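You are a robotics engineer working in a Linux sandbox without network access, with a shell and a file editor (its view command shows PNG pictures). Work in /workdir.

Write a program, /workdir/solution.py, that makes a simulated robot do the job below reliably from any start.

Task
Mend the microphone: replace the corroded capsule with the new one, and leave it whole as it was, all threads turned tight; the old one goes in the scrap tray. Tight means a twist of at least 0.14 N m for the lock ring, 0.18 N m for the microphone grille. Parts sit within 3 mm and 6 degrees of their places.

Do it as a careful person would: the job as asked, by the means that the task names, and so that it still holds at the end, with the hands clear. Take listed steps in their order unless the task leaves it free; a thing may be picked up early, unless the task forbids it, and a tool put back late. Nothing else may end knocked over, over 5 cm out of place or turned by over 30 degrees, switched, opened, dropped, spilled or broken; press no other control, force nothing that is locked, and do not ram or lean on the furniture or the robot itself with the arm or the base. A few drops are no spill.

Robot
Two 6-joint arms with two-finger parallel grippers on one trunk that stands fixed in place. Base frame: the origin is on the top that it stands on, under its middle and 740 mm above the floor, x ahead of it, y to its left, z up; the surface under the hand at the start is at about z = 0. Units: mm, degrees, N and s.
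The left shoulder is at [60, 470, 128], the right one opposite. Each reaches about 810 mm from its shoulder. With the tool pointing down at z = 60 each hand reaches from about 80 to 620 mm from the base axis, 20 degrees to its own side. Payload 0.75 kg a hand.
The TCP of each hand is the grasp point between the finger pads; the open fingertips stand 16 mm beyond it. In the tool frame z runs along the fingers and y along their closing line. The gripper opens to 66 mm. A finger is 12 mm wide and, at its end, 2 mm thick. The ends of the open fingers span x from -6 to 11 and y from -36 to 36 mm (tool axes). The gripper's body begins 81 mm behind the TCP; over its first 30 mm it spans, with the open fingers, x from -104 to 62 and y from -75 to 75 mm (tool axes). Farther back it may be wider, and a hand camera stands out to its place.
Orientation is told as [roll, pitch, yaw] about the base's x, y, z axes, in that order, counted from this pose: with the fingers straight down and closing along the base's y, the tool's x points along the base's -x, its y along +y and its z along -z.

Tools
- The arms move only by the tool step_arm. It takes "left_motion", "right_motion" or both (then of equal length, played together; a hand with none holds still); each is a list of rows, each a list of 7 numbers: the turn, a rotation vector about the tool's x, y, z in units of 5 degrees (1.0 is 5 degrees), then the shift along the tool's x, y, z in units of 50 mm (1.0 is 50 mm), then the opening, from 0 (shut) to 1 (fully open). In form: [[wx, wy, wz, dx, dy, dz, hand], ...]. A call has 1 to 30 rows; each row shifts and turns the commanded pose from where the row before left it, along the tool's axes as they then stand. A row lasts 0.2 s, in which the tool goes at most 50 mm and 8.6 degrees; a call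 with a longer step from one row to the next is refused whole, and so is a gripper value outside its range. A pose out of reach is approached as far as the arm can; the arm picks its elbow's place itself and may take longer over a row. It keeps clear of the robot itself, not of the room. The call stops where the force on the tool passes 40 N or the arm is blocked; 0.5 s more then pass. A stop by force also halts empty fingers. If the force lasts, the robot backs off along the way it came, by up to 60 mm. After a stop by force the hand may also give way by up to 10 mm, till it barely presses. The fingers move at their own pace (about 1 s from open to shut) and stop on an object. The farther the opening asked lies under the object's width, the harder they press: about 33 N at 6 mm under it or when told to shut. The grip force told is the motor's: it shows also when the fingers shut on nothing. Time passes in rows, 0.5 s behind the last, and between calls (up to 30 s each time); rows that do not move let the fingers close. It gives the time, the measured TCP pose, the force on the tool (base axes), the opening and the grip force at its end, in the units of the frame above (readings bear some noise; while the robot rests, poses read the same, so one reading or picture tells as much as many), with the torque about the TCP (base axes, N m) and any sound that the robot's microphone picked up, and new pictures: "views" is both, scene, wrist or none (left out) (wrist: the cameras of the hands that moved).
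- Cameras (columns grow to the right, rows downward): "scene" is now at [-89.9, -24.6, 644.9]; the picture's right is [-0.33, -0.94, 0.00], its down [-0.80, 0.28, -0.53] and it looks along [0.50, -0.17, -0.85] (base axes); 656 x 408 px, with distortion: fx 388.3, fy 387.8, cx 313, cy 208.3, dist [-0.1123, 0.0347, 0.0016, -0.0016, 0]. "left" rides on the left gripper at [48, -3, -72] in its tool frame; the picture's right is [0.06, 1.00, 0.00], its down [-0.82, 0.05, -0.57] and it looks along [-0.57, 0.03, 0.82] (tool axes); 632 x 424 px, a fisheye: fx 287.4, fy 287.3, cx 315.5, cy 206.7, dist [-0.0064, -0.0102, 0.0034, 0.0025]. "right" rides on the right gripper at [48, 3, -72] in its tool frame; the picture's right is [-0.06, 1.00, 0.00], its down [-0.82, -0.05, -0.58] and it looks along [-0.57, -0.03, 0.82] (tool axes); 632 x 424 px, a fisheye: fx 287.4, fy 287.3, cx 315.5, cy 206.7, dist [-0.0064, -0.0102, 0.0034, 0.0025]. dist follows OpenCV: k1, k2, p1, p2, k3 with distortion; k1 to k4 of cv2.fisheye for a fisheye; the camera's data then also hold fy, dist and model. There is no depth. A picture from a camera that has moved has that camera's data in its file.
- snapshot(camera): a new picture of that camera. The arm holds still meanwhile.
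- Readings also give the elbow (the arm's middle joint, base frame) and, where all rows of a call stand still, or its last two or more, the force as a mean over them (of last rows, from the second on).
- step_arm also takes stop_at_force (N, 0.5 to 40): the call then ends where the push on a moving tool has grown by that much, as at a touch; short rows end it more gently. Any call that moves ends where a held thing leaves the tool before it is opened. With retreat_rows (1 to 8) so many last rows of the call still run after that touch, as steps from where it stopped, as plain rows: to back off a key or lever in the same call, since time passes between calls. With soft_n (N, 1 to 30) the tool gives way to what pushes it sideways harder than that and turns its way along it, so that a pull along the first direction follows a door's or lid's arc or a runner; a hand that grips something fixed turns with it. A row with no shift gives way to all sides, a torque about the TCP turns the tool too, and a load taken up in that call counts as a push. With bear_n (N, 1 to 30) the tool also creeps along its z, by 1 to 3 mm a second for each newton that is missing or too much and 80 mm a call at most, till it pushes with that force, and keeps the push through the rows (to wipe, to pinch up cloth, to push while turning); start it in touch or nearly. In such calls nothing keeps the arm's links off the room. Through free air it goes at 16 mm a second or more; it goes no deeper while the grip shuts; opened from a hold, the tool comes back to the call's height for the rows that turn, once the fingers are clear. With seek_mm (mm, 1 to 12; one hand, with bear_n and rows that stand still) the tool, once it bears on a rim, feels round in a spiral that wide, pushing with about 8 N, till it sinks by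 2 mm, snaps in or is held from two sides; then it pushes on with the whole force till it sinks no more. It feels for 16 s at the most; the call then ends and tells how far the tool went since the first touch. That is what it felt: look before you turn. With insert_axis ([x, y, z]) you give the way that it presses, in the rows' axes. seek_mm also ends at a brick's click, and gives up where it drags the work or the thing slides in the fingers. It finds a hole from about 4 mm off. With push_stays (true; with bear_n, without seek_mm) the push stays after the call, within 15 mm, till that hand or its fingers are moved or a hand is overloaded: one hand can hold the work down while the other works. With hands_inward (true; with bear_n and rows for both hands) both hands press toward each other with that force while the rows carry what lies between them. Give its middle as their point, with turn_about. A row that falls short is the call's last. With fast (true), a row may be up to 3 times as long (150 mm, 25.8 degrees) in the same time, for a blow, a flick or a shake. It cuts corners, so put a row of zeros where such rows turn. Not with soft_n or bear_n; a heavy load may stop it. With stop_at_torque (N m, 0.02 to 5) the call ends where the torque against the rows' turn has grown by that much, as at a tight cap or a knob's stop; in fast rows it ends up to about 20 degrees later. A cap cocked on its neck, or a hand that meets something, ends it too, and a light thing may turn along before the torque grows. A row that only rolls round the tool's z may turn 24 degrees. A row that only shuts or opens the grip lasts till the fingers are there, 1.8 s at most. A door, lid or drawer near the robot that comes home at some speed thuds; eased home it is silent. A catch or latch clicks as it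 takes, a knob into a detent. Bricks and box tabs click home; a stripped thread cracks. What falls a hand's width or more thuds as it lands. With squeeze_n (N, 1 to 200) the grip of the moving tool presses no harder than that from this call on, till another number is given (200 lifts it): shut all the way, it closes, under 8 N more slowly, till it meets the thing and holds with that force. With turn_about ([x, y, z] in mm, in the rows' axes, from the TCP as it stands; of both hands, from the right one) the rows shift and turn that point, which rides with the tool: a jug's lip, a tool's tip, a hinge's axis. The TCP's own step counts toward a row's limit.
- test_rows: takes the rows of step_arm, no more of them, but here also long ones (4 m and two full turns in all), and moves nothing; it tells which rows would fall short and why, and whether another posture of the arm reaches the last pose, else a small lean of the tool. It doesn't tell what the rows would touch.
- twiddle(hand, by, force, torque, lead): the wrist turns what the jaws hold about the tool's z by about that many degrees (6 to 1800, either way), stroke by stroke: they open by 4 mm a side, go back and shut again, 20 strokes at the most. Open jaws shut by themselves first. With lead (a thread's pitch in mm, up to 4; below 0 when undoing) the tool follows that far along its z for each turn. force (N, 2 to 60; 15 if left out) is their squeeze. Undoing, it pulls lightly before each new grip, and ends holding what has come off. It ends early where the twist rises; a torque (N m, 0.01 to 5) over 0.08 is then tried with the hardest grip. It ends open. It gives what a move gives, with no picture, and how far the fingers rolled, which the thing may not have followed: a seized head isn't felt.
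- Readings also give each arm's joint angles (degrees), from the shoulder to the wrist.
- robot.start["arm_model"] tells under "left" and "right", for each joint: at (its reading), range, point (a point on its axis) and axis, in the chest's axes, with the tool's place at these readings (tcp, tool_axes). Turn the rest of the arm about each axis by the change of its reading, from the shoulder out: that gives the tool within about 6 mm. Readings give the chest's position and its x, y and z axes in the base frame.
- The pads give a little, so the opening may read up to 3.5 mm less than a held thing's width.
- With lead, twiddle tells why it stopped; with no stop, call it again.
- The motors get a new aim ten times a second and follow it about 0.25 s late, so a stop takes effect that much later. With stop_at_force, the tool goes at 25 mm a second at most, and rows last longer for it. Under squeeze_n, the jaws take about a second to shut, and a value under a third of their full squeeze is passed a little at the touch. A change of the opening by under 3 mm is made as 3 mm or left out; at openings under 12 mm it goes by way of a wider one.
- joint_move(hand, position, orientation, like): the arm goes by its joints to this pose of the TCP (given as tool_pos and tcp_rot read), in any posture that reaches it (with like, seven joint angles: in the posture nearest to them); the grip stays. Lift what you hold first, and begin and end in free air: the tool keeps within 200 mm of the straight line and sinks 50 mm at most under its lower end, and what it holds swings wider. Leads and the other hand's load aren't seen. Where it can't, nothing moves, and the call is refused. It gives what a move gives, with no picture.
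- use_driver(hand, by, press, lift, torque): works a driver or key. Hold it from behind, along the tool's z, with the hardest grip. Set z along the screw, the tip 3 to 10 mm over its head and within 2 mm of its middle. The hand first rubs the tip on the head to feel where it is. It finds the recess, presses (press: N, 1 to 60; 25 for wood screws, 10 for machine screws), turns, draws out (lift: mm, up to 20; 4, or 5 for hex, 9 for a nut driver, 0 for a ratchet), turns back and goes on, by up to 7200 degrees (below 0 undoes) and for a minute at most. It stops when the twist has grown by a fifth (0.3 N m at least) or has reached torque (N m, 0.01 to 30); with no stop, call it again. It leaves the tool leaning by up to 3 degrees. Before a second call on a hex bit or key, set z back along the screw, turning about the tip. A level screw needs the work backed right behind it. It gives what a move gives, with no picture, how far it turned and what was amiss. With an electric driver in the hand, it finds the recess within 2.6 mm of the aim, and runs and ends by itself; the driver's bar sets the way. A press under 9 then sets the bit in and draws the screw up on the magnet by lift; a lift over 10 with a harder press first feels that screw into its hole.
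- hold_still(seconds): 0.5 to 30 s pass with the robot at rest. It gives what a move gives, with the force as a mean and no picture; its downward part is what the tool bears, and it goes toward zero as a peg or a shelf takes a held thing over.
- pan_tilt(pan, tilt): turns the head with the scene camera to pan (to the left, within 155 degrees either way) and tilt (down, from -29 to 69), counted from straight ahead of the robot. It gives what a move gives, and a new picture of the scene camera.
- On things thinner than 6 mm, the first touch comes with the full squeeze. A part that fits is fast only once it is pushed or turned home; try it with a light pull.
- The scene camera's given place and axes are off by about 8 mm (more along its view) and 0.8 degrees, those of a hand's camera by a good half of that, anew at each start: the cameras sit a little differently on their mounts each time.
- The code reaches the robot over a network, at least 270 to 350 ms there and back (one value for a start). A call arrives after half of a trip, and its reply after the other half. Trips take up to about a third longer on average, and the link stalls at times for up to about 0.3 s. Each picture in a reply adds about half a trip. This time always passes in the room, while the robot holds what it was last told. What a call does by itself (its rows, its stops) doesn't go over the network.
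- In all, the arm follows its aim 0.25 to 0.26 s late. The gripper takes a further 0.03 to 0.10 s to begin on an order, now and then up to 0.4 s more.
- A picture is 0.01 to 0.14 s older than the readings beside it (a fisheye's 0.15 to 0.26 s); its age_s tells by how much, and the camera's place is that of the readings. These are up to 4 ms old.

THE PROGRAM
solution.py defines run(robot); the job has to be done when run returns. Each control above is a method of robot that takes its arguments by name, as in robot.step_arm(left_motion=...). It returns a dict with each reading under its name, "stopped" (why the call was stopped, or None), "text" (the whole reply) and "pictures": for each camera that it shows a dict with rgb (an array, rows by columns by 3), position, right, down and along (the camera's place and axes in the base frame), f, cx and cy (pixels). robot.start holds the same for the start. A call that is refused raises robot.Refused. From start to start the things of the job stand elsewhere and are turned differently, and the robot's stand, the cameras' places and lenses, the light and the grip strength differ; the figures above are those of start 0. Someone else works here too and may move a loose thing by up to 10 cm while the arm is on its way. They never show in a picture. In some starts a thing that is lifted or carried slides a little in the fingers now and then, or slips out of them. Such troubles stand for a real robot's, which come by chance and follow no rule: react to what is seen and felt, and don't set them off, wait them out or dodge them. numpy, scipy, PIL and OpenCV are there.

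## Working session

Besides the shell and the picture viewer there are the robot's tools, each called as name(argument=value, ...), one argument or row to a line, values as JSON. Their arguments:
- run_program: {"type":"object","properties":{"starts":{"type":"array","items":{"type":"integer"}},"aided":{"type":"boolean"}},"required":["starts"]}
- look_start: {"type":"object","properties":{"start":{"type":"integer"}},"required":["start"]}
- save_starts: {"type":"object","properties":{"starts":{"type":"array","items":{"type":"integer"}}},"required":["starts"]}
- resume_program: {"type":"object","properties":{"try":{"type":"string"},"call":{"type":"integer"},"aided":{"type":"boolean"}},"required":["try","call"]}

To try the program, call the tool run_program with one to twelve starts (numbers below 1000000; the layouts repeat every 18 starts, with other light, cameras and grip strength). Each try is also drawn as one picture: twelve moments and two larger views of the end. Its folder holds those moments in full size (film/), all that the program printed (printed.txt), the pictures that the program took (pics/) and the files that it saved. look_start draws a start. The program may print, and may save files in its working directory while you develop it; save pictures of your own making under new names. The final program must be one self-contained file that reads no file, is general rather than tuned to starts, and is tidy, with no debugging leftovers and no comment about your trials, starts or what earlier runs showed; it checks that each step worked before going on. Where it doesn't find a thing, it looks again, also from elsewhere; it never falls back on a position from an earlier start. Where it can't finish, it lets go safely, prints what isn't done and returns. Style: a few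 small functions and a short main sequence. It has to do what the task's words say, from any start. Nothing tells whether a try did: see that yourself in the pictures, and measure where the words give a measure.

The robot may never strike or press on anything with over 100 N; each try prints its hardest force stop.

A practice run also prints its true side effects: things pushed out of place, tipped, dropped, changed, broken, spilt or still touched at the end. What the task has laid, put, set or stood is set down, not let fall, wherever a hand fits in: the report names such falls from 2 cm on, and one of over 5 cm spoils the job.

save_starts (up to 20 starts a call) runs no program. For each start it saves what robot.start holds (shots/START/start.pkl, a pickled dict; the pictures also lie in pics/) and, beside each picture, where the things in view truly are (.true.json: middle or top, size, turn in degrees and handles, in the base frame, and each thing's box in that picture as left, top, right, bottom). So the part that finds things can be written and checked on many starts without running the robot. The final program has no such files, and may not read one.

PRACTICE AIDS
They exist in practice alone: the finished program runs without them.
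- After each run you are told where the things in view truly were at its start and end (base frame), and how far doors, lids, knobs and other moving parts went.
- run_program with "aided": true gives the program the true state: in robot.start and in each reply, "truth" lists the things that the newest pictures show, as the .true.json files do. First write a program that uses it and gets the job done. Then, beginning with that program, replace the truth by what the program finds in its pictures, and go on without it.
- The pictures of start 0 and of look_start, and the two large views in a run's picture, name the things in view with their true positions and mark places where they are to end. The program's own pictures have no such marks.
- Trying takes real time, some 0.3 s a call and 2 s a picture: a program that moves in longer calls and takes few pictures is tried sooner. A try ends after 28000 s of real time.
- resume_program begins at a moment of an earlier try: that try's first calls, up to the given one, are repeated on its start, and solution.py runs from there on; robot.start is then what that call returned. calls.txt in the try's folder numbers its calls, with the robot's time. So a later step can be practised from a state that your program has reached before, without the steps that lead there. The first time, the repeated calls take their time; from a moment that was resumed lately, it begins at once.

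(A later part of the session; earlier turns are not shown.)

```bash
cd /workdir; cat src/d_vision.py src/e_bench.py
```

```text
# ---------------------------------------------------------------- finding things

WOOD, MAT, GREY, BRASS, ORANGE, RED, DARK, UNSEEN = range(8)
TINTS = np.array([(0, 0), (-0.41, -0.17), (-0.19, -0.33), (0.02, 0.7), (0.37, 0.26), (0.62, -0.27)], np.float32)
BENCH = level_grid(-80, 420, -460, 460, 0, 4.0)
BODY = [(np.array([x, y * side, 0.0]), radius, top) for side in (-1, 1) for x, y, radius, top in
        ((0, 0, 46, 110), (0, 0, 28, 900), (60, 470, 107, 18), (60, 470, 66, 230), (-80, 470, 70, 80))]
MAST = [(48, 0), (48, 40)]
FOOT = [([(62, 2), (62, 10)], GREY)]


def colours(view):
    """Each pixel's colour class, judged against the bench's wood."""
    if not hasattr(view, "classes"):
        gaps = tint_gaps(view, TINTS)
        view.classes, light = (gaps[..., 0] ** 2 + gaps[..., 1] ** 2).argmin(0).astype(np.uint8), gaps[0, ..., 2]
        view.classes[(view.classes == GREY) & (light < -0.9) | (view.classes < GREY) & (light < -1.45)] = DARK
    return view.classes


def colours_at(view, points):
    uv = view.pixels(points).astype(np.float32)
    return cv2.remap(colours(view), uv[..., 0], uv[..., 1], cv2.INTER_NEAREST, borderValue=UNSEEN)


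def share(views, colour, z):
    """For each cell of the bench at a height, the share of the views that show a colour there."""
    seen = np.array([colours_at(view, BENCH + UP * z) for view in views])
    return ((seen == colour).sum(0) / ((seen < DARK).sum(0) + 0.1 * len(views))).astype(np.float32)


def disc_mean(image, radius):
    size = 2 * round(radius / 4) + 1
    disc = cv2.getStructuringElement(cv2.MORPH_ELLIPSE, (size, size)).astype(np.float32)
    return cv2.filter2D(image, -1, disc / disc.sum())


def blobs(views, colour, radius, z, count=1, earlier=None):
    """The places where a patch of a colour and size stands out most, and didn't in earlier views, with how well it does."""
    image = share(views, colour, z)
    if earlier:
        image = np.maximum(image - 0.8 * share(earlier, colour, z), 0)
    score = 2 * disc_mean(image, radius) - disc_mean(image, 1.4 * radius + 4) - disc_mean(image, 2 * radius + 4)
    score[np.min([apart(BENCH, at) - size for at, size, _ in BODY], axis=0) < 0] = -9
    score[BENCH[..., 0] > BENCH[-1, 0, 0] - radius / 2] = -9
    found = []
    for _ in range(count):
        cell = np.unravel_index(score.argmax(), score.shape)
        found.append((BENCH[cell].copy(), score[cell]))
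        score[apart(BENCH, BENCH[cell]) < 2 * radius] = -9
    return found


def frame_of(axis):
    side = unit(np.cross(axis, UP if abs(axis[2]) < 0.7 else [1.0, 0, 0]))
    return np.c_[side, np.cross(axis, side), axis]


def circle(radius, z, count):
    angles = np.linspace(0, 2 * np.pi, count, endpoint=False)
    return np.c_[radius * np.cos(angles), radius * np.sin(angles), np.full(count, z)]


def skin_of(profile):
    """Patches of a round thing's surface: their places, normals as long as their areas, and colours."""
    places, normals, paints = [], [], []
    for (r0, z0, _), (r1, z1, colour) in zip([(0, 0, None)] + profile, profile):
        count = int(np.hypot(r1 - r0, z1 - z0) / 4) + 1 if colour is not None else 0
        for t in (np.arange(count) + 0.5) / count:
            radius = r0 + t * (r1 - r0)
            places.append(circle(radius, z0 + t * (z1 - z0), 20))
            normals.append(circle(z1 - z0, r0 - r1, 20) * radius / count)
            paints += [colour] * 20
    return np.vstack(places), np.vstack(normals), np.array(paints)


def likeness(views, skin, feet, axis):
    """How well the colours in the views agree with a thing at each of some places, 1 at best."""
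    places, normals, paints = skin
    axes, total, area = frame_of(axis), 0.0, 0.0
    for view in views:
        weight = normals @ axes.T @ unit(view.place - feet[0])
        front = weight > 0
        seen = colours_at(view, feet[:, None] + places[front] @ axes.T)
        agree = np.where(seen == paints[front], 1.0, np.where(seen < DARK, -0.3, 0.0))
        total, area = total + agree @ weight[front], area + np.linalg.norm(normals, axis=1).sum() / 4
    return total / area


def best(entries):
    return max(entries, key=lambda entry: entry[0])


def best_pose(views, part, poses, reach, step):
    """Of some (middle, axis) poses, each shifted about on a grid, the one where a part stands out most."""
    shifts, tried = level_grid(-reach, reach + 0.1, -reach, reach + 0.1, 0, step).reshape(-1, 3), []
    aura = [(r + 3, z + 3 * np.sign(z - part.height / 2)) for r, z, _ in part.profile]
    for middle, axis in poses:
        feet, axes = middle + shifts - axis * part.height / 2, frame_of(axis)
        around = [colours_at(view, feet[:, None] + outline(view, aura, middle - axis * part.height / 2, axes)[0][::3] @ axes.T) for view in views]
        score = likeness(views, part.skin, feet, axis) - (np.hstack(around) == part.colour).mean(1)
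        tried.append((score.max(), middle + shifts[score.argmax()], axis))
    return best(tried)


def measure(views, part, middle, axis, reach):
    """Place a part in a known attitude by its colours, then by its edges: how well both agree, foot and axis."""
    headings = (0,) if round(axis[2]) else (0, -10, 10)
    score, middle, axis = best_pose(views, part, [(middle, turn(UP * angle) @ axis) for angle in headings], reach, reach / 9)
    ways = np.eye(6)[[0, 1] + [2] * (len(views) > 1) + [5] * (len(headings) > 1)]
    quality, foot, axis = fit_round(views, part.marks(axis), middle - axis * part.height / 2, axis, ways, (6, 5, 3, 2))
    return score + quality, foot, axis


def rest_pose(views, part, near, floors):
    """How a part rests near a place, on one of some floors: standing, on its head, or lying either way round."""
    found = []
    for axes, rise in (([UP], part.height / 2), ([-UP], part.height / 2), (circle(1, 0, 12), part.radius - 1)):
        _, middle, axis = best_pose(views, part, [(level(near, floor + rise), axis) for axis in axes for floor in floors], 24, 3)
        found += [measure(views, part, middle, turn(UP * angle) @ axis, 6) for angle in ((0,) if axis[2] else (0, 90, 180, 270))]
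    dbg('   rest', part.name, ' '.join(f'{s:.2f}' for s, *_ in found))  # dbg
    return best(found)


def outline(view, shape, foot, axes):
    """A round thing's outline: points in the thing's own axes, their pixels and outward normals."""
    skin = np.vstack([circle(r, z, 90) for r, z, *_ in shape])
    pixels = view.pixels(foot + skin @ axes.T)
    ring = cv2.convexHull(pixels.astype(np.float32), returnPoints=False).ravel()
    ring = np.r_[ring, ring[0]]
    way = np.r_[0, np.cumsum(np.linalg.norm(np.diff(pixels[ring], axis=0), axis=1))]
    stations = np.linspace(0, way[-1], 120, endpoint=False)
    points = np.array([np.interp(stations, way, skin[ring, k]) for k in range(3)]).T
    pixels = view.pixels(foot + points @ axes.T)
    ahead = np.roll(pixels, -1, 0) - np.roll(pixels, 1, 0) + 1e-9
    return points, pixels, unit(ahead[:, ::-1] * [1, -1])


def hide(view, colour, shape, foot, axis=UP):
    """Rule out a colour where it belongs to a known thing."""
    pixels = view.pixels(foot + np.vstack([circle(r + 3, z, 40) for r, z, *_ in shape]) @ frame_of(axis).T)
    pixels, mask = pixels[pixels[:, 0] > -999].astype(np.int32), np.zeros_like(colours(view))
    if len(pixels):
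        view.classes[(cv2.fillConvexPoly(mask, cv2.convexHull(pixels), 1) > 0) & (view.classes == colour)] = UNSEEN


def edge_offsets(view, colour, pixels, normals, reach):
    """How far along each normal the edge of a colour (or any edge) lies, and whether one shows there."""
    steps = np.arange(-reach - 3, reach + 3.1, 0.5)
    uv = (pixels[:, None] + steps[:, None] * normals[:, None]).astype(np.float32)
    rgb, inside = (cv2.remap(x.astype(np.float32), uv[..., 0], uv[..., 1], cv2.INTER_LINEAR)
                   for x in (view.rgb, np.isin(colours(view), [GREY, DARK] if colour == GREY else colour)))
    slope = np.linalg.norm(rgb[:, 8:-4] - rgb[:, 4:-8], axis=2)
    change = 1 if colour is None else np.clip(inside[:, :-12] - inside[:, 12:], 0, 1)
    score = slope * change * ((uv > 0) & (uv < view.rgb.shape[1::-1])).all((1, 2))[:, None]
    best = score.argmax(1)
    weight = np.clip(slope - 0.6 * slope[np.arange(len(best)), best][:, None], 0, None)
    weight = weight * (abs(np.arange(slope.shape[1]) - best[:, None]) <= 3)
    return weight @ steps[6:-6] / (weight.sum(1) + 1e-9), score.max(1) > 12


def fit_round(views, marks, foot, axis=UP, ways=np.eye(6)[:2], reaches=(10, 5, 3, 2)):
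    """Shift and tip a round thing in some ways till its marks, each a shape and a colour, meet the edges seen."""
    axes = frame_of(axis)

    def moved(x):
        step = x @ ways
        return foot + step[:3], turn(step[3:]) @ axes

    for reach in reaches:
        edges = []
        for view, (shape, colour) in product(views, marks):
            points, pixels, normals = outline(view, shape, foot, axes)
            offsets, found = edge_offsets(view, colour, pixels, normals, reach)
            edges.append((view, points[found], (pixels + normals * offsets[:, None])[found], normals[found]))

        def misses(x):
            at, facing = moved(x)
            gaps = [((view.pixels(at + points @ facing.T) - seen) * normals).sum(1) for view, points, seen, normals in edges]
            return np.concatenate(gaps + [0.05 * x])

        fit = least_squares(misses, np.zeros(len(ways)), loss="cauchy", f_scale=reach / 4)
        foot, axes = moved(fit.x)
    return (abs(fit.fun[:-len(ways)]) < 1).sum() / (120 * len(edges)), foot, axes[:, 2]


@dataclass(eq=False)
class Part:
    """A round part: how it looks, how it is held, where it belongs and where it is."""
    name: str
    colour: int
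    profile: list           # radius, height and colour, from its foot to its top
    edges: dict             # shapes and colours to measure it by: standing (1), lying (0), on its head (-1); else its outline
    alike: float            # least likeness and least share of edges at which it counts as seen on the microphone
    crisp: float
    plain: float            # least sum of the two at which it counts as seen elsewhere
    hold: float             # height of the TCP over its foot
    width: float            # what the jaws read on it
    squeeze: float
    seat: float             # height of its foot in the microphone
    leeway: float           # from this far above its seat it slides home by itself
    soft: bool = False
    pitch: float = 0.0
    twist: float = 0.0
    flat: int = 0           # angle between the flats round its side

    def __post_init__(self):
        self.skin = skin_of(self.profile)
        self.radius, self.height = max(r for r, *_ in self.profile), self.profile[-1][1]
        self.foot, self.axis, self.mounted, self.known = None, UP, True, False
        self.holder, self.grasp, self.misses = None, None, 0
        self.askew = self.laid = False

    def rests(self, foot, axis, askew=False):
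        self.foot, self.axis, self.askew, self.mounted, self.known = foot, axis, askew, False, True

    def lost(self):
        return not (self.mounted or self.known or self.holder)

    def marks(self, axis=UP):
        return self.edges.get(round(axis[2]), [(self.profile, self.colour)])

    def give(self):
        """How much less than its width the jaws may read on it."""
        return 9 if self.soft else 4.5

    def middle(self):
        return self.foot + self.axis * self.height / 2


def rims(*circles):
    return [([rim], None) for rim in circles]


def capsule(name, colour):
    profile = [(7, 0, DARK), (7, 11, DARK), (13, 11, colour), (13, 14, colour), (11, 36, colour), (9, 36.5, colour), (0, 36.5, GREY)]
    edges = {1: [([(9, 36.5)], GREY)], 0: [([(11, 11), (11, 36)], colour)], -1: rims((7, 0), (13, 11))}
    return Part(name, colour, profile, edges, alike=0.1, crisp=0.4, plain=0.54, hold=37, width=20.8, squeeze=20, seat=109, leeway=8)


def make_parts():
    dome = [(22, 0, DARK)] + [(r, z, GREY) for r, z in [(25.5, 0), (26.3, 12), (26.3, 45), (24.4, 58), (20, 64), (9, 67), (0, 68)]]
    sock = [(r, z, ORANGE) for r, z in [(18.1, 0), (18.1, 21.5), (14.1, 29.5), (0, 29.5)]]
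    band = [(14, 0, None), (19, 0, GREY), (19, 15, GREY), (11.8, 15, GREY)]
    return (Part("grille", GREY, dome, {-1: rims((25.5, 0), (22, 0))},
                 alike=0.35, crisp=0.2, plain=0.75, hold=34, width=49.7, squeeze=20, seat=100, leeway=15, pitch=1.5, twist=0.18, flat=30),
            Part("foam sock", ORANGE, sock, {-1: rims((11.5, 0))},
                 alike=0.5, crisp=0.4, plain=0.9, hold=25, width=33, squeeze=1, seat=126, leeway=10, soft=True),
            Part("lock ring", GREY, band, {1: rims((18.7, 15), (11.8, 15)), -1: rims((18.7, 0), (13.8, 0))},
                 alike=0.75, crisp=0.4, plain=1.1, hold=19, width=35.2, squeeze=25, seat=111.5, leeway=19, pitch=1.0, twist=0.14, flat=45),
            capsule("old capsule", ORANGE), capsule("new capsule", BRASS))


# ---------------------------------------------------------------- what is where

SURVEY = [(200, 220, 280, -90, 0, 0), (250, 170, 230, -20, -15, 0), (280, 170, 240, -165, -10, 0),
          (300, 290, 140, -130, 0, 0), (130, 290, 130, -70, -10, 0), (170, 200, 250, -90, -35, 0),
          (200, 190, 230, -90, 0, 25), (220, 250, 220, -90, 20, -25), (220, 230, 260, -120, -15, -20)]
SECOND_SURVEY = [(x + 50, y, z + 20, *angles) for x, y, z, *angles in SURVEY]
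REST = (230, 330, 260, -70, 0, 0)
MAT_TOP, HOLDER_FLOOR, TRAY_FLOOR, SOCKET_TOP = 8.5, 11.0, 4.0, 120.0


class Unfinished(Exception):
    """The job can't be brought to its end."""


class Bench:
    """The arms, and what they have seen of the things on the bench."""

    def __init__(self, robot):
        self.link = Link(robot)
        self.arms = [Arm(self.link, side) for side in ("left", "right")]
        self.parts = make_parts()
        self.mic = self.tray = None
        self.in_doubt = True

    def play_both(self, rows, **options):
        count = max(1, *map(len, rows))
        rows = [own + [[0.0] * 6 + [arm.opening]] * (count - len(own)) for arm, own in zip(self.arms, rows)]
        for first in range(0, count, 30):
            reply = self.link.call("step_arm", left_motion=rows[0][first:first + 30], right_motion=rows[1][first:first + 30], **options)
            if reply["stopped"]:
                for arm in self.arms:
                    arm.aim = arm.read_pose()
                break
        return reply

    def pose_both(self, x, y, z, yaw, lean, sway):
        goals = [arm.solve(np.array([x, y * arm.sign, z], float), pointing(yaw * arm.sign, lean, sway * arm.sign)) for arm in self.arms]
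        self.play_both([[] if goal is None else arm.rows_to(goal) for arm, goal in zip(self.arms, goals)])

    def survey(self, poses):
        """Pictures from both hands at some mirrored poses."""
        views = []
        for pose in poses:
            self.pose_both(*pose)
            reply = self.play_both([[], []], views="wrist")
            views += [arm.view(reply) for arm in self.arms]
        self.pose_both(*REST)
        return views

    def start(self):
        views = self.survey(SURVEY)
        if not calibrate(self.arms, views):
            views += self.survey(SECOND_SURVEY)
            if not calibrate(self.arms, views):
                raise Unfinished("the hand cameras can't be calibrated")
        wood, mat = (4 * cv2.distanceTransform((share(views, colour, z) > 0.5).astype(np.uint8), cv2.DIST_L2, 5)
                     for colour, z in ((WOOD, 0), (MAT, MAT_TOP)))
        self.room, self.floor = np.maximum(wood, mat), np.where(mat > wood, MAT_TOP, 0.0)
        self.parts[-1].foot, self.parts[-1].mounted = blobs(views, BRASS, 12, 22)[0][0], False
        self.place_fixtures(views)
        if self.in_doubt:
            self.look_again(SECOND_SURVEY[:3])
        if self.mic is None or self.tray is None:
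            raise Unfinished("the microphone or the scrap tray can't be found")
        self.hide_others(views, None)
        self.first_views = views

    def place_fixtures(self, views):
        (mic, mic_score), (tray, tray_score) = blobs(views, GREY, 62, 8)[0], blobs(views, RED, 58, 12)[0]
        dbg('fixtures', mic, mic_score, tray, tray_score)  # dbg
        self.mic = mic if mic_score > 0.5 else self.mic
        self.tray = tray if tray_score > 0.35 else self.tray
        self.in_doubt = mic_score <= 0.5 or tray_score <= 0.35

    def use(self, arm):
        """Send the other arm out of the way."""
        for other in self.arms:
            p = np.array([REST[0], REST[1] * other.sign, REST[2]], float)
            if other is not arm and np.linalg.norm(other.pose()[0] - p) > 30:
                other.travel(p, pointing(REST[3] * other.sign))

    def nearest_arms(self, p):
        return sorted(self.arms, key=lambda arm: apart(arm.points[0], p))

    def in_tray(self, p):
        return apart(p, self.tray) < 48

    def floors(self, p):
        """The heights that a thing near a place may rest on."""
        mat = float((self.floor[apart(BENCH, p) < 45] > 0).mean())
        return [TRAY_FLOOR] if self.in_tray(p) else [0] * (mat < 0.6) + [MAT_TOP, HOLDER_FLOOR] * (mat > 0.05)

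    def mic_top(self):
        return max([SOCKET_TOP] + [part.seat + part.height + 4 * part.pitch for part in self.parts if part.mounted])

    def obstacles(self, but):
        """Upright cylinders that a hand has to keep clear of: place, radius and top."""
        loose = [(part.middle(), max(part.radius, part.height / 2), part.middle()[2] + part.height / 2 + 5)
                 for part in self.parts if part is not but and not part.mounted]
        return loose + BODY + [(self.mic, 27, self.mic_top()), (self.mic, 55, 14), (self.tray, 65, 30)]

    def clearance(self, part, place, points):
        """The gap between the points of a hand that works on a part at some place and everything else."""
        return min(np.maximum(apart(points, at) - radius, points[:, 2] - top).min()
                   for at, radius, top in self.obstacles(part) if apart(at, place) > max(15, radius - 17))

    def free_spots(self, arms, part, near):
        """Bare, roomy places within the easy reach of some arms, those near to a point first."""
        cost = apart(BENCH, near) + 20 * np.clip(44 - self.room, 0, None) + np.clip(60 - self.room, 0, None)
        cost += 20 * np.clip(abs(BENCH[..., 0] - 195) - 105, 0, None)
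        for arm in arms:
            reach = apart(BENCH, arm.points[0])
            cost += 20 * abs(reach - np.clip(reach, 250, 490 if len(arms) == 1 else 570))
        for at, radius, top in self.obstacles(part):
            cost += 10 * np.clip(radius + (120 if top > 100 else 65) - apart(BENCH, at), 0, None)
        worst = cost.min() + 400
        while cost.min() < worst:
            cell = np.unravel_index(cost.argmin(), cost.shape)
            cost[apart(BENCH, BENCH[cell]) < 45] = np.inf
            yield level(BENCH[cell], self.floor[cell])

    def sight_mic(self, view, reaches=(6, 3, 2)):
        quality, foot, _ = fit_round([view], FOOT, self.mic, reaches=reaches)
        dbg('   mic', foot[:2], 'moved', (foot - self.mic)[:2], round(quality, 2))  # dbg
        if quality < 0.3:
            self.in_doubt = True
            raise Setback("the microphone isn't where it was")
        self.mic = foot

    def sight_mounted(self, view, part):
        """Check that a part is on the microphone; True if it is down on its seat."""
        self.sight_mic(view, (12, 6, 3, 2))
        part.foot, part.axis, part.mounted = level(self.mic, part.seat), UP, True
        ways = np.c_[[unit(np.cross(UP, part.foot - view.place)), UP], np.zeros((2, 3))]
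        for rise in (0, 8, 16):
            quality, foot, _ = fit_round([view], part.marks(), part.foot + UP * rise, ways=ways, reaches=(6, 3, 2))
            score = likeness([view], part.skin, foot[None], UP)[0]
            dbg('   mounted', part.name, rise, 'likeness', round(score, 2), 'edges', round(quality, 2), foot - part.foot)  # dbg
            true = quality > part.crisp and apart(foot, self.mic) < 3
            if score > part.alike and (true or part.soft):
                return true and foot[2] < part.seat + 4
        part.mounted = part.known = False
        raise Setback(f"the {part.name} isn't on the microphone")

    def sight_tray(self, view):
        floor = colours_at(view, np.array([self.tray + circle(radius, TRAY_FLOOR, 30) for radius in (20, 30)]))
        dbg('   tray', (floor == RED).mean(), (floor < ORANGE).mean())  # dbg
        if (floor < ORANGE).mean() > 0.15:
            self.in_doubt = True
            raise Setback("the scrap tray isn't where it was")

    def sight_part(self, view, part):
        """Measure a loose part before or after a hand is on it, and check which way up it is."""
        self.hide_others([view], part)
        score, foot, axis = measure([view], part, part.middle(), part.axis, 14)
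        flipped = measure([view], part, part.middle(), -part.axis, 14)[0] if round(part.axis[2]) else 0
        dbg('   part', part.name, 'score', round(score, 2), 'flipped', round(flipped, 2), foot, axis, 'moved', (foot - part.foot)[:2])  # dbg
        if score < max(part.plain, flipped - 0.2) * (0.4 if part.askew else 1):
            part.known = False
            raise Setback(f"the {part.name} isn't where it was")
        part.foot, part.axis = foot, axis

    def hide_others(self, views, part):
        stem = [(22, 0), (22, SOCKET_TOP)]
        for view in views:
            for colour, shape, foot in ((GREY, FOOT[0][0], self.mic), (GREY, stem, self.mic), (BRASS, stem, self.mic), (GREY, MAST, 0 * UP)):
                hide(view, colour, shape, foot)
            for other in self.parts:
                if other is not part:
                    hide(view, other.colour, other.profile, level(self.mic, other.seat) if other.mounted else other.foot, other.axis)

    def viewpoints(self, arm, part, near):
        """Three hand poses that show a place from different sides, as close to it as there is room."""
        poses = []
        for z, back in ((125, 0), (125, 70), (SAFE, 0), (SAFE, 110)):
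            for axes in (arm.down(near, twist) for twist in range(-120, 121, 20)):
                p = level(near, z) + axes[:, 0] * back
                if self.clearance(part, near, p + hand_points(66) @ axes.T) > 15 and arm.solve(level(p, SAFE), axes) is not None:
                    poses.append((p, axes))
            if len(poses) > 4:
                break
        return poses[::max((len(poses) - 1) // 2, 1)][:3]

    def inspect(self, part, near):
        """Look closely for a part at a place; gives the best guess at how it rests, and notes one that is sure."""
        arm, views = self.nearest_arms(near)[0], []
        self.use(arm)
        for p, axes in self.viewpoints(arm, part, near):
            arm.travel(p, axes)
            views.append(arm.look())
        self.hide_others(views, part)
        score, foot, axis = rest_pose(views, part, near, self.floors(near)) if views else (0, near, UP)
        dbg('   inspect', part.name, near, '->', round(score, 2), foot, axis)  # dbg
        if score > part.plain:
            part.rests(foot, axis)
        return score, foot, axis

    def look_again(self, poses):
        """Lift the hands and survey the bench, where things may have been moved."""
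        for arm in self.arms:
            arm.rise(SAFE)
        self.use(None)
        views = self.survey(poses)
        self.place_fixtures(views)
        return views

    def search(self, part):
        """Find a part anew: on the bench, on the microphone, or at last leaning on something."""
        guesses = [(0, None, None)]
        for poses, count in ((SURVEY[:3], 1), (SURVEY, 4)):
            views = self.look_again(poses)
            self.hide_others(views, part)
            for near, strength in blobs(views, part.colour, part.radius, part.height / 2, count, self.first_views[:len(views)]):
                dbg('   blob', near, strength)  # dbg
                if strength > 0.1:
                    guesses.append(self.inspect(part, near))
                if part.known:
                    return
            arm = self.nearest_arms(self.mic)[0]
            self.use(arm)
            arm.travel(level(self.mic, part.seat + part.hold + HOVER), arm.down(self.mic, 0))
            with suppress(Setback):
                return self.sight_mounted(arm.look(), part)
        score, foot, axis = best(guesses)
        if score < part.plain / 2:
            raise Unfinished(f"the {part.name} can't be found")
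        part.rests(foot, axis, askew=True)
```

```bash
cd /workdir; cat src/a_geometry.py src/b_arms.py src/c_calibration.py
```

```text
from contextlib import suppress
from dataclasses import dataclass
from itertools import product
from typing import NamedTuple

import cv2
import numpy as np
from scipy.optimize import least_squares
from scipy.spatial import cKDTree
from scipy.spatial.transform import Rotation

UP = np.array([0.0, 0.0, 1.0])
JOINTS = [0, 1, 3, 4, 5, 6]
FINGERTIPS = np.array([[8.7, -32.6, 15.8], [8.7, 33.4, 15.8]])
SAFE, HOVER = 205.0, 66.0
LIGHT, MEDIUM = 6, 10
PLAY = np.array([0.08, 0.55, 0.42, 0.12, 0.2, 0.1])


# ---------------------------------------------------------------- geometry

def turn(vector):
    return Rotation.from_rotvec(vector, degrees=True).as_matrix()


def turn_of(matrix):
    return Rotation.from_matrix(matrix).as_rotvec(degrees=True)


def unit(v):
    return v / np.linalg.norm(v, axis=-1, keepdims=True)


def wrapped(angle):
    return (angle + 180) % 360 - 180


def apart(a, b):
    """Distance as seen from above."""
    return np.linalg.norm((a - b)[..., :2], axis=-1)


def level(p, z):
    return np.array([p[0], p[1], z], float)


def pointing(yaw, lean=0.0, sway=0.0):
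    """Tool axes: fingers down, camera facing yaw, then leant ahead and swayed sideways."""
    return turn(UP * yaw) @ np.diag([-1.0, 1.0, -1.0]) @ turn([0, -lean, 0]) @ turn([sway, 0, 0])


def blur(image, sigma):
    return cv2.GaussianBlur(image, (0, 0), sigma)


class View:
    """A picture with its lens and the camera's place."""

    def __init__(self, picture):
        self.lens = picture
        self.rgb = np.asarray(picture["rgb"])
        self.smooth = blur(self.rgb.astype(np.float32), 0.8)
        self.place = np.array(picture["position"], float)
        self.axes = Rotation.from_matrix(np.array([picture[k] for k in ("right", "down", "along")]).T).as_matrix()
        self.focal = np.array([picture["f"], picture.get("fy", picture["f"])])
        self.centre = np.array([picture["cx"], picture["cy"]])
        self.dist = np.array(picture.get("dist", np.zeros(5)), float)
        self.fisheye = picture.get("model") == "fisheye"

    def pixels(self, points):
        """Where points of the base frame show; far outside the picture if they don't."""
        x, y, z = np.moveaxis((points - self.place) @ self.axes, -1, 0)
        k, r = self.dist, np.hypot(x, y) + 1e-9
        t = np.arctan2(r, z)
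        if self.fisheye:
            s = t * np.polyval([*k[3::-1], 1], t * t) / r
            uv = np.stack([x * s, y * s], -1)
        else:
            x, y = x / np.maximum(z, 1), y / np.maximum(z, 1)
            q = x * x + y * y
            s = np.polyval([k[4], k[1], k[0], 1], q)
            uv = np.stack([x * s + 2 * k[2] * x * y + k[3] * (q + 2 * x * x),
                           y * s + 2 * k[3] * x * y + k[2] * (q + 2 * y * y)], -1)
        return np.where((t < 1.08)[..., None], uv * self.focal + self.centre, -1e3)

    def rays(self, pixels):
        d = (np.atleast_2d(pixels) - self.centre) / self.focal
        if self.fisheye:
            r = t = np.linalg.norm(d, axis=1) + 1e-9
            for _ in range(6):
                t = r / np.polyval([*self.dist[3::-1], 1], t * t)
            local = np.c_[d * (np.sin(t) / r)[:, None], np.cos(t)]
        else:
            d = cv2.undistortPoints(d[:, None], np.eye(3), self.dist)[:, 0]
            local = unit(np.c_[d, np.ones(len(d))])
        return local @ self.axes.T

    def on_level(self, pixels, z):
        rays = self.rays(pixels)
        return self.place + rays * ((z - self.place[2]) / rays[:, 2])[:, None]

    def in_hand(self, points):
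        return self.tool[0] + points @ self.tool[1].T

    def sample(self, image, points):
        uv = self.pixels(points).astype(np.float32)
        return cv2.remap(image, uv[..., 0], uv[..., 1], cv2.INTER_LINEAR)


def level_grid(x0, x1, y0, y1, z, step=1.0):
    x, y = np.meshgrid(np.arange(x0, x1, step), np.arange(y0, y1, step), indexing="ij")
    return np.dstack([x, y, np.full(x.shape, float(z))])


# ---------------------------------------------------------------- arms

class Setback(Exception):
    """A step went wrong; it may be tried again after a new look."""


class Arm:
    """One arm. Poses are true ones: the readings corrected by what calibrate() finds."""

    def __init__(self, link, side):
        self.link, self.side, self.sign = link, side, 1 if side == "left" else -1
        start = link.reading
        model = start["arm_model"][side]
        chest = np.array(start["chest position"])
        self.at = np.array(model["at"])[JOINTS]
        self.limits = np.array(model["range"])[JOINTS]
        self.points = np.array(model["point"])[JOINTS] + chest
        self.hinges = unit(np.array(model["axis"])[JOINTS])
        self.home = np.array(model["tcp"]) + chest, Rotation.from_matrix(np.array(model["tool_axes"]).T).as_matrix()
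        self.offsets = np.zeros(6)
        view, (p, axes) = View(start["pictures"][side]), self.read_pose()
        self.mount = axes.T @ (view.place - p), axes.T @ view.axes
        self.aim = p, axes
        self.sag = self.lag = np.zeros(6)
        self.opening = 1.0

    def read(self, name):
        return np.array(self.link.reading[f"{self.side}_{name}"])

    def read_pose(self):
        return self.read("tool_pos"), Rotation.from_euler("xyz", self.read("tcp_rot"), degrees=True).as_matrix() @ pointing(0)

    def forward(self, q, with_slopes=False):
        axes, shift, points, hinges = np.eye(3), np.zeros(3), [], []
        for point, hinge, step in zip(self.points, self.hinges, turn(self.hinges * (q - self.at)[:, None])):
            points.append(axes @ point + shift)
            hinges.append(axes @ hinge)
            shift, axes = shift + axes @ (point - step @ point), axes @ step
        p, axes = axes @ self.home[0] + shift, axes @ self.home[1]
        if with_slopes:
            return p, axes, np.c_[np.radians(np.cross(hinges, p - np.array(points))), hinges].T
        return p, axes

    def inverse(self, p, axes, q):
        """Joint angles near q for a pose, or None if it is out of reach."""
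        for _ in range(60):
            at, facing, slopes = self.forward(q, True)
            miss = np.r_[p - at, turn_of(axes @ facing.T)]
            if abs(miss).max() < 0.01:
                return q
            step = np.linalg.solve(slopes.T @ slopes + 1e-4 * np.eye(6), slopes.T @ miss)
            q = q + step * min(1, 15 / abs(step).max())
        return None

    def joints(self):
        rough = self.read("joint angles")[JOINTS]
        fine = self.inverse(*self.read_pose(), rough)
        return rough if fine is None else fine

    def pose(self):
        return self.forward(self.joints() + self.offsets)

    def place_camera(self, view):
        p, axes = self.forward(view.joints + self.offsets)
        view.place, view.axes = p + axes @ self.mount[0], axes @ self.mount[1]
        view.tool = p, axes
        return view

    def view(self, reply):
        view = View(reply["pictures"][self.side])
        view.arm, view.joints = self, self.joints()
        return self.place_camera(view)

    def look(self):
        return self.view(self.play([[0.0] * 6 + [self.opening]], views="wrist"))

    def play(self, rows, **options):
        for first in range(0, len(rows), 30):
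            reply = self.link.call("step_arm", **{self.side + "_motion": rows[first:first + 30]}, **options)
            if reply["stopped"]:
                self.aim = self.read_pose()
                break
        self.opening = rows[-1][6]
        return reply

    def solve(self, p, axes, bend=22):
        """Joint angles for a pose, within the joints' ranges and with the elbow up and bent, or None."""
        bearing = self.bearing(p)
        twist = wrapped(np.degrees(np.arctan2(-axes[0, 1], axes[1, 1])) - bearing)
        q = self.inverse(p, axes, np.array([-self.sign * bearing, 10, 65, 0, 105, self.sign * twist]))
        if q is not None:
            q = wrapped(q - self.offsets)
            if (q > self.limits[:, 0] + [6, 6, bend, 6, 120, 3]).all() and (q < self.limits[:, 1] - 3).all():
                return q
        return None

    def bearing(self, p):
        """The direction from the shoulder to a point, as a yaw."""
        return np.degrees(np.arctan2(*(p - self.points[0])[1::-1]))

    def twist(self):
        """How far the hand is turned from the middle of its roll, anticlockwise from above."""
        return self.sign * self.joints()[5]

    def down(self, p, twist=None):
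        return pointing(self.bearing(p) + (self.twist() if twist is None else twist) + self.sign * self.offsets[5])

    def rows_to(self, goal, pace=40.0):
        """Rows that take the commanded pose along a straight line to the pose of some joint angles."""
        (start, facing), end = self.aim, self.forward(goal)[0]
        now = self.joints()
        count = int(max(np.linalg.norm(end - start) / pace, 1))
        while True:
            lead = turn_of(facing @ self.forward(now)[1].T)
            way = [turn(lead * (1 - t)) @ self.forward(now + t * (goal - now))[1] for t in np.linspace(0, 1, count + 1)]
            turns = np.array([turn_of(a.T @ b) for a, b in zip(way, way[1:])])
            excess = max(np.linalg.norm(turns, axis=1).max() / 8, np.linalg.norm(end - start) / count / pace)
            if excess <= 1:
                break
            count = int(count * excess) + 1
        self.aim = end, way[-1]
        return [[*(step / 5).tolist(), *(axes.T @ (end - start) / count / 50).tolist(), self.opening] for step, axes in zip(turns, way)]

    def move(self, p, axes, pace=40.0, goal=None):
        """One straight move that allows for the joints' friction and sag; gives how far it fell short."""
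        now = self.joints()
        if goal is None:
            goal = self.inverse(p, axes, now + self.offsets)
            if goal is None:
                raise Setback("a place is out of reach")
            goal = goal - self.offsets
        if self.play(self.rows_to(goal + self.sag + PLAY * np.clip((goal - now) / 0.15, -1, 1), pace))["stopped"]:
            raise Setback("a move was stopped: " + self.link.reading["stopped"])
        self.lag = goal - self.joints()
        return self.pose()[0] - p

    def learn_sag(self):
        self.sag = np.clip(self.sag + 0.7 * self.lag, -3, 3)

    def settle(self, p, axes, within=0.7, tries=6):
        """Close in on a pose, in free air."""
        for _ in range(tries):
            at, facing = self.pose()
            if apart(at, p) < within and abs(at[2] - p[2]) < within + 1.5 and np.linalg.norm(turn_of(facing @ axes.T)) < within + 0.2:
                return
            self.move(p, axes, 25.0)
            self.learn_sag()

    def descend(self, p, axes, step=12.0):
        """Go straight down in short steps; False as soon as something holds the hand up."""
        top = self.pose()[0][2]
        for z in np.linspace(top, p[2], int(abs(top - p[2]) / step) + 2)[1:]:
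            short = self.move(level(p, z), axes, 8.0)[2]
            if short > 8 or short > 2.5 and self.read("wrist_force")[2] > 9:
                return False
            self.learn_sag()
        return True

    def rise(self, z, step=200.0):
        p, axes = self.pose()
        if p[2] < z - 3:
            for height in np.linspace(p[2], z, int((z - p[2]) / step) + 2)[1:]:
                self.move(level(p, height), axes, min(step, 25.0))
                self.learn_sag()

    def travel(self, p, axes):
        """Go to a pose by way of a height that clears everything."""
        over = level(p, max(p[2], SAFE))
        goal = self.solve(over, axes)
        if goal is None:
            raise Setback("a place is out of reach")
        if apart(self.pose()[0], p) > 25 or abs(goal - self.joints()).max() > 30:
            self.rise(SAFE)
            self.move(over, axes, goal=goal)
            self.learn_sag()
        if np.linalg.norm(self.pose()[0] - p) > 6:
            self.move(p, axes, 25.0)
            self.learn_sag()

    def roll(self, angle, rise=0.0, step=22.0, **options):
        """Turn the hand anticlockwise, as seen from above, about its own axis."""
        count = int(abs(angle) / step) + 1
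        p, axes = self.aim
        self.aim = p - axes[:, 2] * rise, axes @ turn([0, 0, -angle])
        return self.play([[0.0, 0.0, -angle / count / 5, 0.0, 0.0, -rise / count / 50, self.opening]] * count, **options)

    def grip(self, width, **options):
        self.play([[0.0] * 6 + [float(np.clip(width / 66, 0, 1))]], **options)
        return self.width()

    def width(self):
        return float(self.read("width"))


class Link:
    """The robot, with its newest readings kept."""

    def __init__(self, robot):
        self.robot, self.reading = robot, robot.start

    def call(self, name, **arguments):
        reply = getattr(self.robot, name)(**arguments)
        if "left_tool_pos" in reply:
            self.reading = reply
        return reply


# ---------------------------------------------------------------- calibration on the bench's grain

def tints(view):
    """Log red over green, log green over blue and log brightness of each pixel."""
    logs = np.log(view.smooth + 4)
    return np.dstack([logs[..., 0] - logs[..., 1], logs[..., 1] - logs[..., 2], logs.mean(2)])


def wood_tint(views):
    """The bench's tints, each from the pixels in which it isn't burnt out."""
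    grid = level_grid(0, 350, -300, 300, 0, 6.0)
    samples = np.vstack([view.sample(np.dstack([tints(view), view.smooth]), grid).reshape(-1, 6) for view in views])
    a, b, light = samples.T[:3]
    woody = (a > 0.03) & (a < 0.6) & (b > 0.2) & (b < 0.95) & (light > 3.7)
    return np.array([np.median(samples[woody & (samples[:, k + 3] < 250), k]) for k in range(3)])


def tint_gaps(view, shades):
    """How each pixel differs from the wood in some shades; a lack of red or green counts little where that is burnt out."""
    gaps = tints(view) - view.arm.wood - np.c_[shades, np.zeros(len(shades))].astype(np.float32)[:, None, None]
    return np.where((view.smooth > [250, 250, 256]) & (gaps < 0), 0.3 * gaps, gaps)


def grain_marks(view):
    """Marks in the wood's grain as seen from above: places, descriptors and directions."""
    off = tint_gaps(view, [(0, 0)])[0]
    wood = ((abs(off[..., 0]) < 0.09) & (abs(off[..., 1]) < 0.16) & (off[..., 2] > -0.7)).astype(np.uint8)
    wood = cv2.erode(cv2.morphologyEx(wood, cv2.MORPH_OPEN, np.ones((7, 7))), np.ones((5, 5)))
    grid = level_grid(-60, 450, -380, 380, 0)
    seen = view.sample(np.dstack([np.log(view.rgb + 4.0), wood[..., None] * (view.smooth < 252)]).astype(np.float32), grid)
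    light, masks = seen[..., :3], ((seen[..., 3:] > 0.99) & (unit(view.place - grid)[..., 2:] > 0.4)).astype(np.float32)

    def mean(image, mask, sigma):
        return blur(image * mask, sigma) / (blur(mask, sigma) + 1e-6)

    grain, mask = ((mean(light, masks, 1) - mean(light, masks, 4)) * masks).sum(2), masks.max(2)
    grain = np.clip(128 + 45 * grain / (np.sqrt(mean(grain ** 2, mask, 12)) + 1e-3), 15, 240).astype(np.uint8)
    finder = cv2.SIFT_create(2500, contrastThreshold=0.02, edgeThreshold=20)
    marks, looks = finder.detectAndCompute(grain, cv2.erode(mask.astype(np.uint8), np.ones((7, 7))))
    places = np.array([[m.pt[1], m.pt[0], 0] for m in marks]).reshape(-1, 3) + grid[0, 0]
    return places, looks, np.array([m.angle for m in marks])


def shared_marks(first, second):
    """Places of the marks that two views have in common."""
    (a, a_looks, a_angles), (b, b_looks, b_angles) = first, second
    none = np.zeros((0, 3)), np.zeros((0, 3))
    if min(len(a), len(b)) < 50:
        return none
    gap = (a_looks ** 2).sum(1)[:, None] + (b_looks ** 2).sum(1) - 2 * a_looks @ b_looks.T
    near = cKDTree(a).sparse_distance_matrix(cKDTree(b), 65, output_type="ndarray")
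    near = near[abs((a_angles[near["i"]] - b_angles[near["j"]] + 180) % 360 - 180) < 30]
    cost = np.full(gap.shape, 1e9, np.float32)
    cost[near["i"], near["j"]] = gap[near["i"], near["j"]]
    best, two = cost.argmin(1), np.partition(cost, 1, axis=1)
    clear = (two[:, 0] < 0.64 * two[:, 1]) & (two[:, 1] < 1e9)
    a, b = a[clear], b[best[clear]]
    if len(a) < 25:
        return none
    agree = cv2.findHomography(a[:, :2].copy(), b[:, :2].copy(), cv2.RANSAC, 2.0, maxIters=4000)[1].ravel() > 0
    return (a[agree], b[agree]) if agree.sum() >= 20 else none


def fingertip_corners(views):
    """Pixels of the two open fingertips' near corners, which stay put while all else changes."""
    light = np.percentile([v.rgb.max(2) for v in views], 70, axis=0).astype(np.float32)
    light = cv2.resize(light, None, fx=4, fy=4, interpolation=cv2.INTER_CUBIC)
    corners = []
    for side, guess in zip((-1, 1), views[0].pixels(views[0].in_hand(FINGERTIPS))):
        left, top = np.maximum(4 * (guess - 75), 0).astype(int)
        patch = light[top:top + 600, left:left + 600]
        dark = patch < np.mean(np.percentile(patch, [3, 55]))
        outline = max(cv2.findContours(dark.astype(np.uint8), cv2.RETR_EXTERNAL, cv2.CHAIN_APPROX_NONE)[0], key=cv2.contourArea)
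        outline = (outline[:, 0] + [left, top] + 0.5) / 4 - 0.5
        tip = outline[np.argmin(outline @ [0.6 * side, 1])]
        reach, inner = np.linalg.norm(outline - tip, axis=1), (outline - tip) @ [side, -0.6] < 0
        lines = [cv2.fitLine(outline[part].astype(np.float32), cv2.DIST_HUBER, 0, 0.01, 0.01).ravel()
                 for part in (inner & (reach > 3) & (reach < 17), ~inner & (reach > 6) & (reach < 35))]
        along = np.linalg.solve(np.c_[lines[0][:2], -lines[1][:2]], lines[1][2:] - lines[0][2:])[0]
        corners.append(lines[0][2:] + along * lines[0][:2])
    return np.array(corners)


def calibrate(arms, views):
    """Find each arm's joint offsets and camera mount from how the grain lines up between views, if enough of it does."""
    own = [[v for v in views if v.arm is arm] for arm in arms]
    for arm, seen in zip(arms, own):
        arm.wood = wood_tint(seen)
    marks = [grain_marks(v) for v in views]
    pairs = []
    for i in range(len(views)):
        for j in range(i):
            a, b = shared_marks(marks[i], marks[j])
            keep = np.linspace(0, len(a) - 1, min(len(a), 50)).astype(int)
            pairs += [(i, j, *(unit(x - views[n].place) @ views[n].axes for n, x in ((i, a[k]), (j, b[k])))) for k in keep]
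    if min(sum(arm in (views[i].arm, views[j].arm) for i, j, *_ in pairs) for arm in arms) < 600:
        return False
    first, second, first_rays, second_rays = map(np.array, zip(*pairs))
    tips = [(vs[0], fingertip_corners(vs)) for vs in own]
    mounts = [arm.mount for arm in arms]
    spread = np.tile([1.0, 0.5, 0.5, 2.5, 1.0, 2.5, 4, 4, 4, 0.4, 0.4, 0.4], len(arms))

    def apply(x):
        for arm, (place, axes), part in zip(arms, mounts, x.reshape(-1, 12)):
            arm.offsets, arm.mount = part[:6], (place + part[6:9], turn(part[9:]) @ axes)
        for view in views:
            view.arm.place_camera(view)

    def misses(x):
        apply(x)
        places, axes = np.array([v.place for v in views]), np.array([v.axes for v in views])
        sights = [(places[n], np.einsum("kij,kj->ki", axes[n], rays)) for n, rays in ((first, first_rays), (second, second_rays))]
        out = []
        for (eye, ray), (other_eye, other_ray) in (sights, sights[::-1]):
            out.append(unit(eye - ray * (eye[:, 2] / ray[:, 2])[:, None] - other_eye) - other_ray)
        return np.r_[200 * np.ravel(out), np.ravel([v.pixels(v.in_hand(FINGERTIPS)) - seen for v, seen in tips]), x / spread]

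    x = np.zeros(len(spread))
    for scale in (3.0, 0.5):
        x = least_squares(misses, x, loss="cauchy", f_scale=scale, x_scale=spread, max_nfev=25).x
    apply(x)
    dbg('calibration', np.median(abs(misses(x)[:-len(x)])), len(pairs), [(a.offsets.round(1), a.mount[0].round(1)) for a in arms])  # dbg
    return True
```

```bash
cd /workdir; cat dev/build.py dev/live.py dev/dropx.py dev/stub.sh; cat /tmp/ed.py; cat dev/sumup.py
```

```text
import glob,re,sys
head=open('/workdir/src/head.txt').read()
parts=[''.join(l for l in open(f) if not l.rstrip().endswith('# dbg')).strip('\n') for f in sorted(glob.glob('/workdir/src/[a-z]_*.py'))]
s=head+'\n\n\n'.join(parts)+'\n'
assert 'dbg' not in s and 'show(' not in s and 'truth' not in s
out=sys.argv[1] if len(sys.argv)>1 else '/workdir/solution.py'
compile(s,out,'exec'); open(out,'w').write(s); print(out,len(s.split('\n')),'lines')
import glob,sys,os,time,traceback
sys.path.insert(0,'/workdir/dev')
from hooks import *
for _f in sorted(glob.glob('/workdir/src/[a-z]_*.py')): exec(compile(open(_f).read(),_f,'exec'))
_look=Arm.look
def _look2(self):
    v=_look(self); d=self.link.robot; v.truth=d.truth
    if d.truth: dbg(f'      [{d.n}] {os.path.basename(read_last(d))[:-4]}',brief(d))
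    return v
def read_last(d): return d.files({'pictures':{c:0 for c in d.last['pictures']}}).popitem()[1] or ''
Arm.look=_look2
def truth_in_hand(view,part):
    t=[t for t in view.truth or [] if TRUE[part.name] in t['name'] and 'centre' in t]
    return ('true-tcp',np.array(t[0]['centre'])-view.tool[0],t[0].get('tilt')) if t else ''
def probe(bench,view,part):
    foot=level(bench.mic,part.seat); feet=foot+UP*np.arange(-6,25,1.0)[:,None]; s=likeness([view],part.skin,feet,UP)
    q,f,_=fit_round(view,part.marks,foot,ways=np.eye(6)[2:3],reaches=(6,3,2)); q3,f3,_=fit_round(view,part.marks,foot,ways=np.eye(6)[:3],reaches=(6,3,2))
    dbg('   probe',part.name,'likeness',s[6].round(2),'best',s.max().round(2),'at',s.argmax()-6,'| z fit',round(q,2),(f-foot)[2].round(1),'| xyz',round(q3,2),f3-foot)
_run=run
def run(robot,replay=None,upto=0):
    t=time.time(); dev=Dev(robot,replay,upto)
    try: _run(dev)
    except Exception: dbg(traceback.format_exc()); print(traceback.format_exc()[-600:])
    dbg('END calls',dev.n,'sim',dev.last['time_s'],'cpu',round(time.process_time()))
import sys; sys.path.insert(0,'/workdir/dev')
import live
from live import *
_put=live.put; _rest=live.rest_pose
state={'left':0,'rng':None}
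def drop(bench,part,foot,axis):
    arm,rng=part.holder,state['rng']; p,axes=hand_for(bench,arm,part,part.grasp,foot,axis)
    wide=min(1,(part.grasp.width+12)/66); z=arm.pose()[0][2]
    if z<120 and rng.random()<0.3: arm.rise(rng.uniform(z+30,SAFE)); rows=[[0.]*6+[wide]]
    else:
        arm.rise(SAFE); over=level(p,max(p[2],SAFE)); rows=arm.rows_to(arm.solve(over,axes)+arm.sag); k=rng.integers(len(rows))
        rows=rows[:k+3]
        for r in rows[k:]: r[6]=wide
    arm.play(rows); arm.grip(wide*66); arm.aim=arm.read_pose(); arm.grip(0); dbg('DROP',part.name,arm.pose()[0])
    raise Setback('injected')
def put(bench,part,foot,axis):
    if state['left']>0 and axis[2]>0.9 and not state.get('just'):
        state['left']-=1; return drop(bench,part,foot,axis)
    return _put(bench,part,foot,axis)
def rest_pose(views,part,near,floors):
    out=_rest(views,part,near,floors); t=[t for t in views[-1].truth or [] if TRUE[part.name] in t['name'] and 'centre' in t]
    d=views[-1].arm.link.robot
    dbg('REST',part.name,d.n,len(views),'near',near[:2],'est',round(out[0],2),out[1]+out[2]*part.height/2,out[2],'true',(t[0]['centre'],t[0]['tilt']) if t else None)
    return out
live.put=put; live.rest_pose=rest_pose
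def experiment(robot,count):
    bench=Bench(robot); grille,foam,ring,old,new=bench.parts
    state['rng']=np.random.default_rng(int(robot.start['pictures']['left']['rgb'].sum())+SEED)
    bench.start(); res=[]
    for part in (grille,foam,ring,new):
        for k in range(count):
            state['left']=1; goal=[None]
            def where():
                if goal[0] is None: goal[0]=next(bench.free_spots(bench.nearest_arms(bench.mic)[:1],part,bench.mic))
                return goal[0]
            try:
                bring(bench,part,where,lambda:state['left']==0 and not part.mounted and part.axis[2]>0.9 and goal[0] is not None and apart(part.foot,goal[0])<15); res.append(part.name[0]+'+')
            except (Unfinished,robot.Refused) as e:
                dbg('FAILED',part.name,e); res.append(part.name[0]+'-')
                for arm in bench.arms:
                    with suppress(Setback): arm.grip(66); arm.rise(SAFE)
                part.holder=None; break
    print(' '.join(res)); dbg('RESULT',' '.join(res)); withdraw(bench)
SEED=0
def install(count,seed=0):
    global SEED; SEED=seed
    live._run=lambda robot:experiment(robot,count)
    return live.run
def install_job(prob,seed=0):
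    seen=set()
    def put2(bench,part,foot,axis):
        if state['rng'] is None: state['rng']=np.random.default_rng(int(bench.link.robot.start['pictures']['left']['rgb'].sum())+seed)
        key=part.name,bool(apart(foot,bench.mic)<20)
        if key not in seen:
            seen.add(key)
            if state['rng'].random()<prob: return drop(bench,part,foot,axis)
        return _put(bench,part,foot,axis)
    live.put=put2
    return live.run
printf "import sys; sys.path.insert(0,'/workdir/dev')\nfrom live import run\n" > /workdir/solution.py
def sub(f,a,b,n=1):
    s=open(f).read(); assert s.count(a)>=1,(f,a); assert n==0 or s.count(a)==n,(f,a,s.count(a)); open(f,'w').write(s.replace(a,b))
def between(f,a,b,new):
    s=open(f).read(); i=s.index(a); j=s.index(b,i+1); open(f,'w').write(s[:i]+new+s[j:])
G,A,C,V,B,J=['/workdir/src/'+x for x in ('a_geometry.py','b_arms.py','c_calibration.py','d_vision.py','e_bench.py','f_job.py')]
import sys,glob,re,ast,numpy as np
sys.path.insert(0,'/workdir/dev'); from harness import read_log
for run in sorted(glob.glob(f'/workdir/runs/{sys.argv[1]}_*'),key=lambda r:int(r.split('start')[1])):
    L=open(run+'/dbg.txt').read().split('\n'); ev=[]
    for i,l in enumerate(L):
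        if l.startswith('DROP'): ev.append('\n    DROP '+l.split()[1])
        elif l.startswith('SETBACK') and 'injected' not in l: ev.append('!'+('SLIP' if 'left the tool' in l else re.sub('the |grille|foam sock|lock ring|new capsule|old capsule','',l[8:60]).strip()[:26]))
        elif l.startswith('CARRY') and ev: m=re.match(r'CARRY (\w)\w+ (?:\w+ )?(l|r)\w+ (\S+)',l); ev.append(f'{m[1]}:{m[2]}{m[3]}')
    M=[[int(x) for x in m.groups()] for l in L for m in [re.search(r' M\[(-?\d+),(-?\d+),\d+\](-?\d+)',l)] if m]
    print(run.split('/')[-1],open(run+'/printed.txt').read().strip()[:70].replace('\n',' ').split(': the new capsule is in')[0],L[-2][4:],'drift',np.subtract(M[-1],M[0]) if M else '',' '.join(ev))
```

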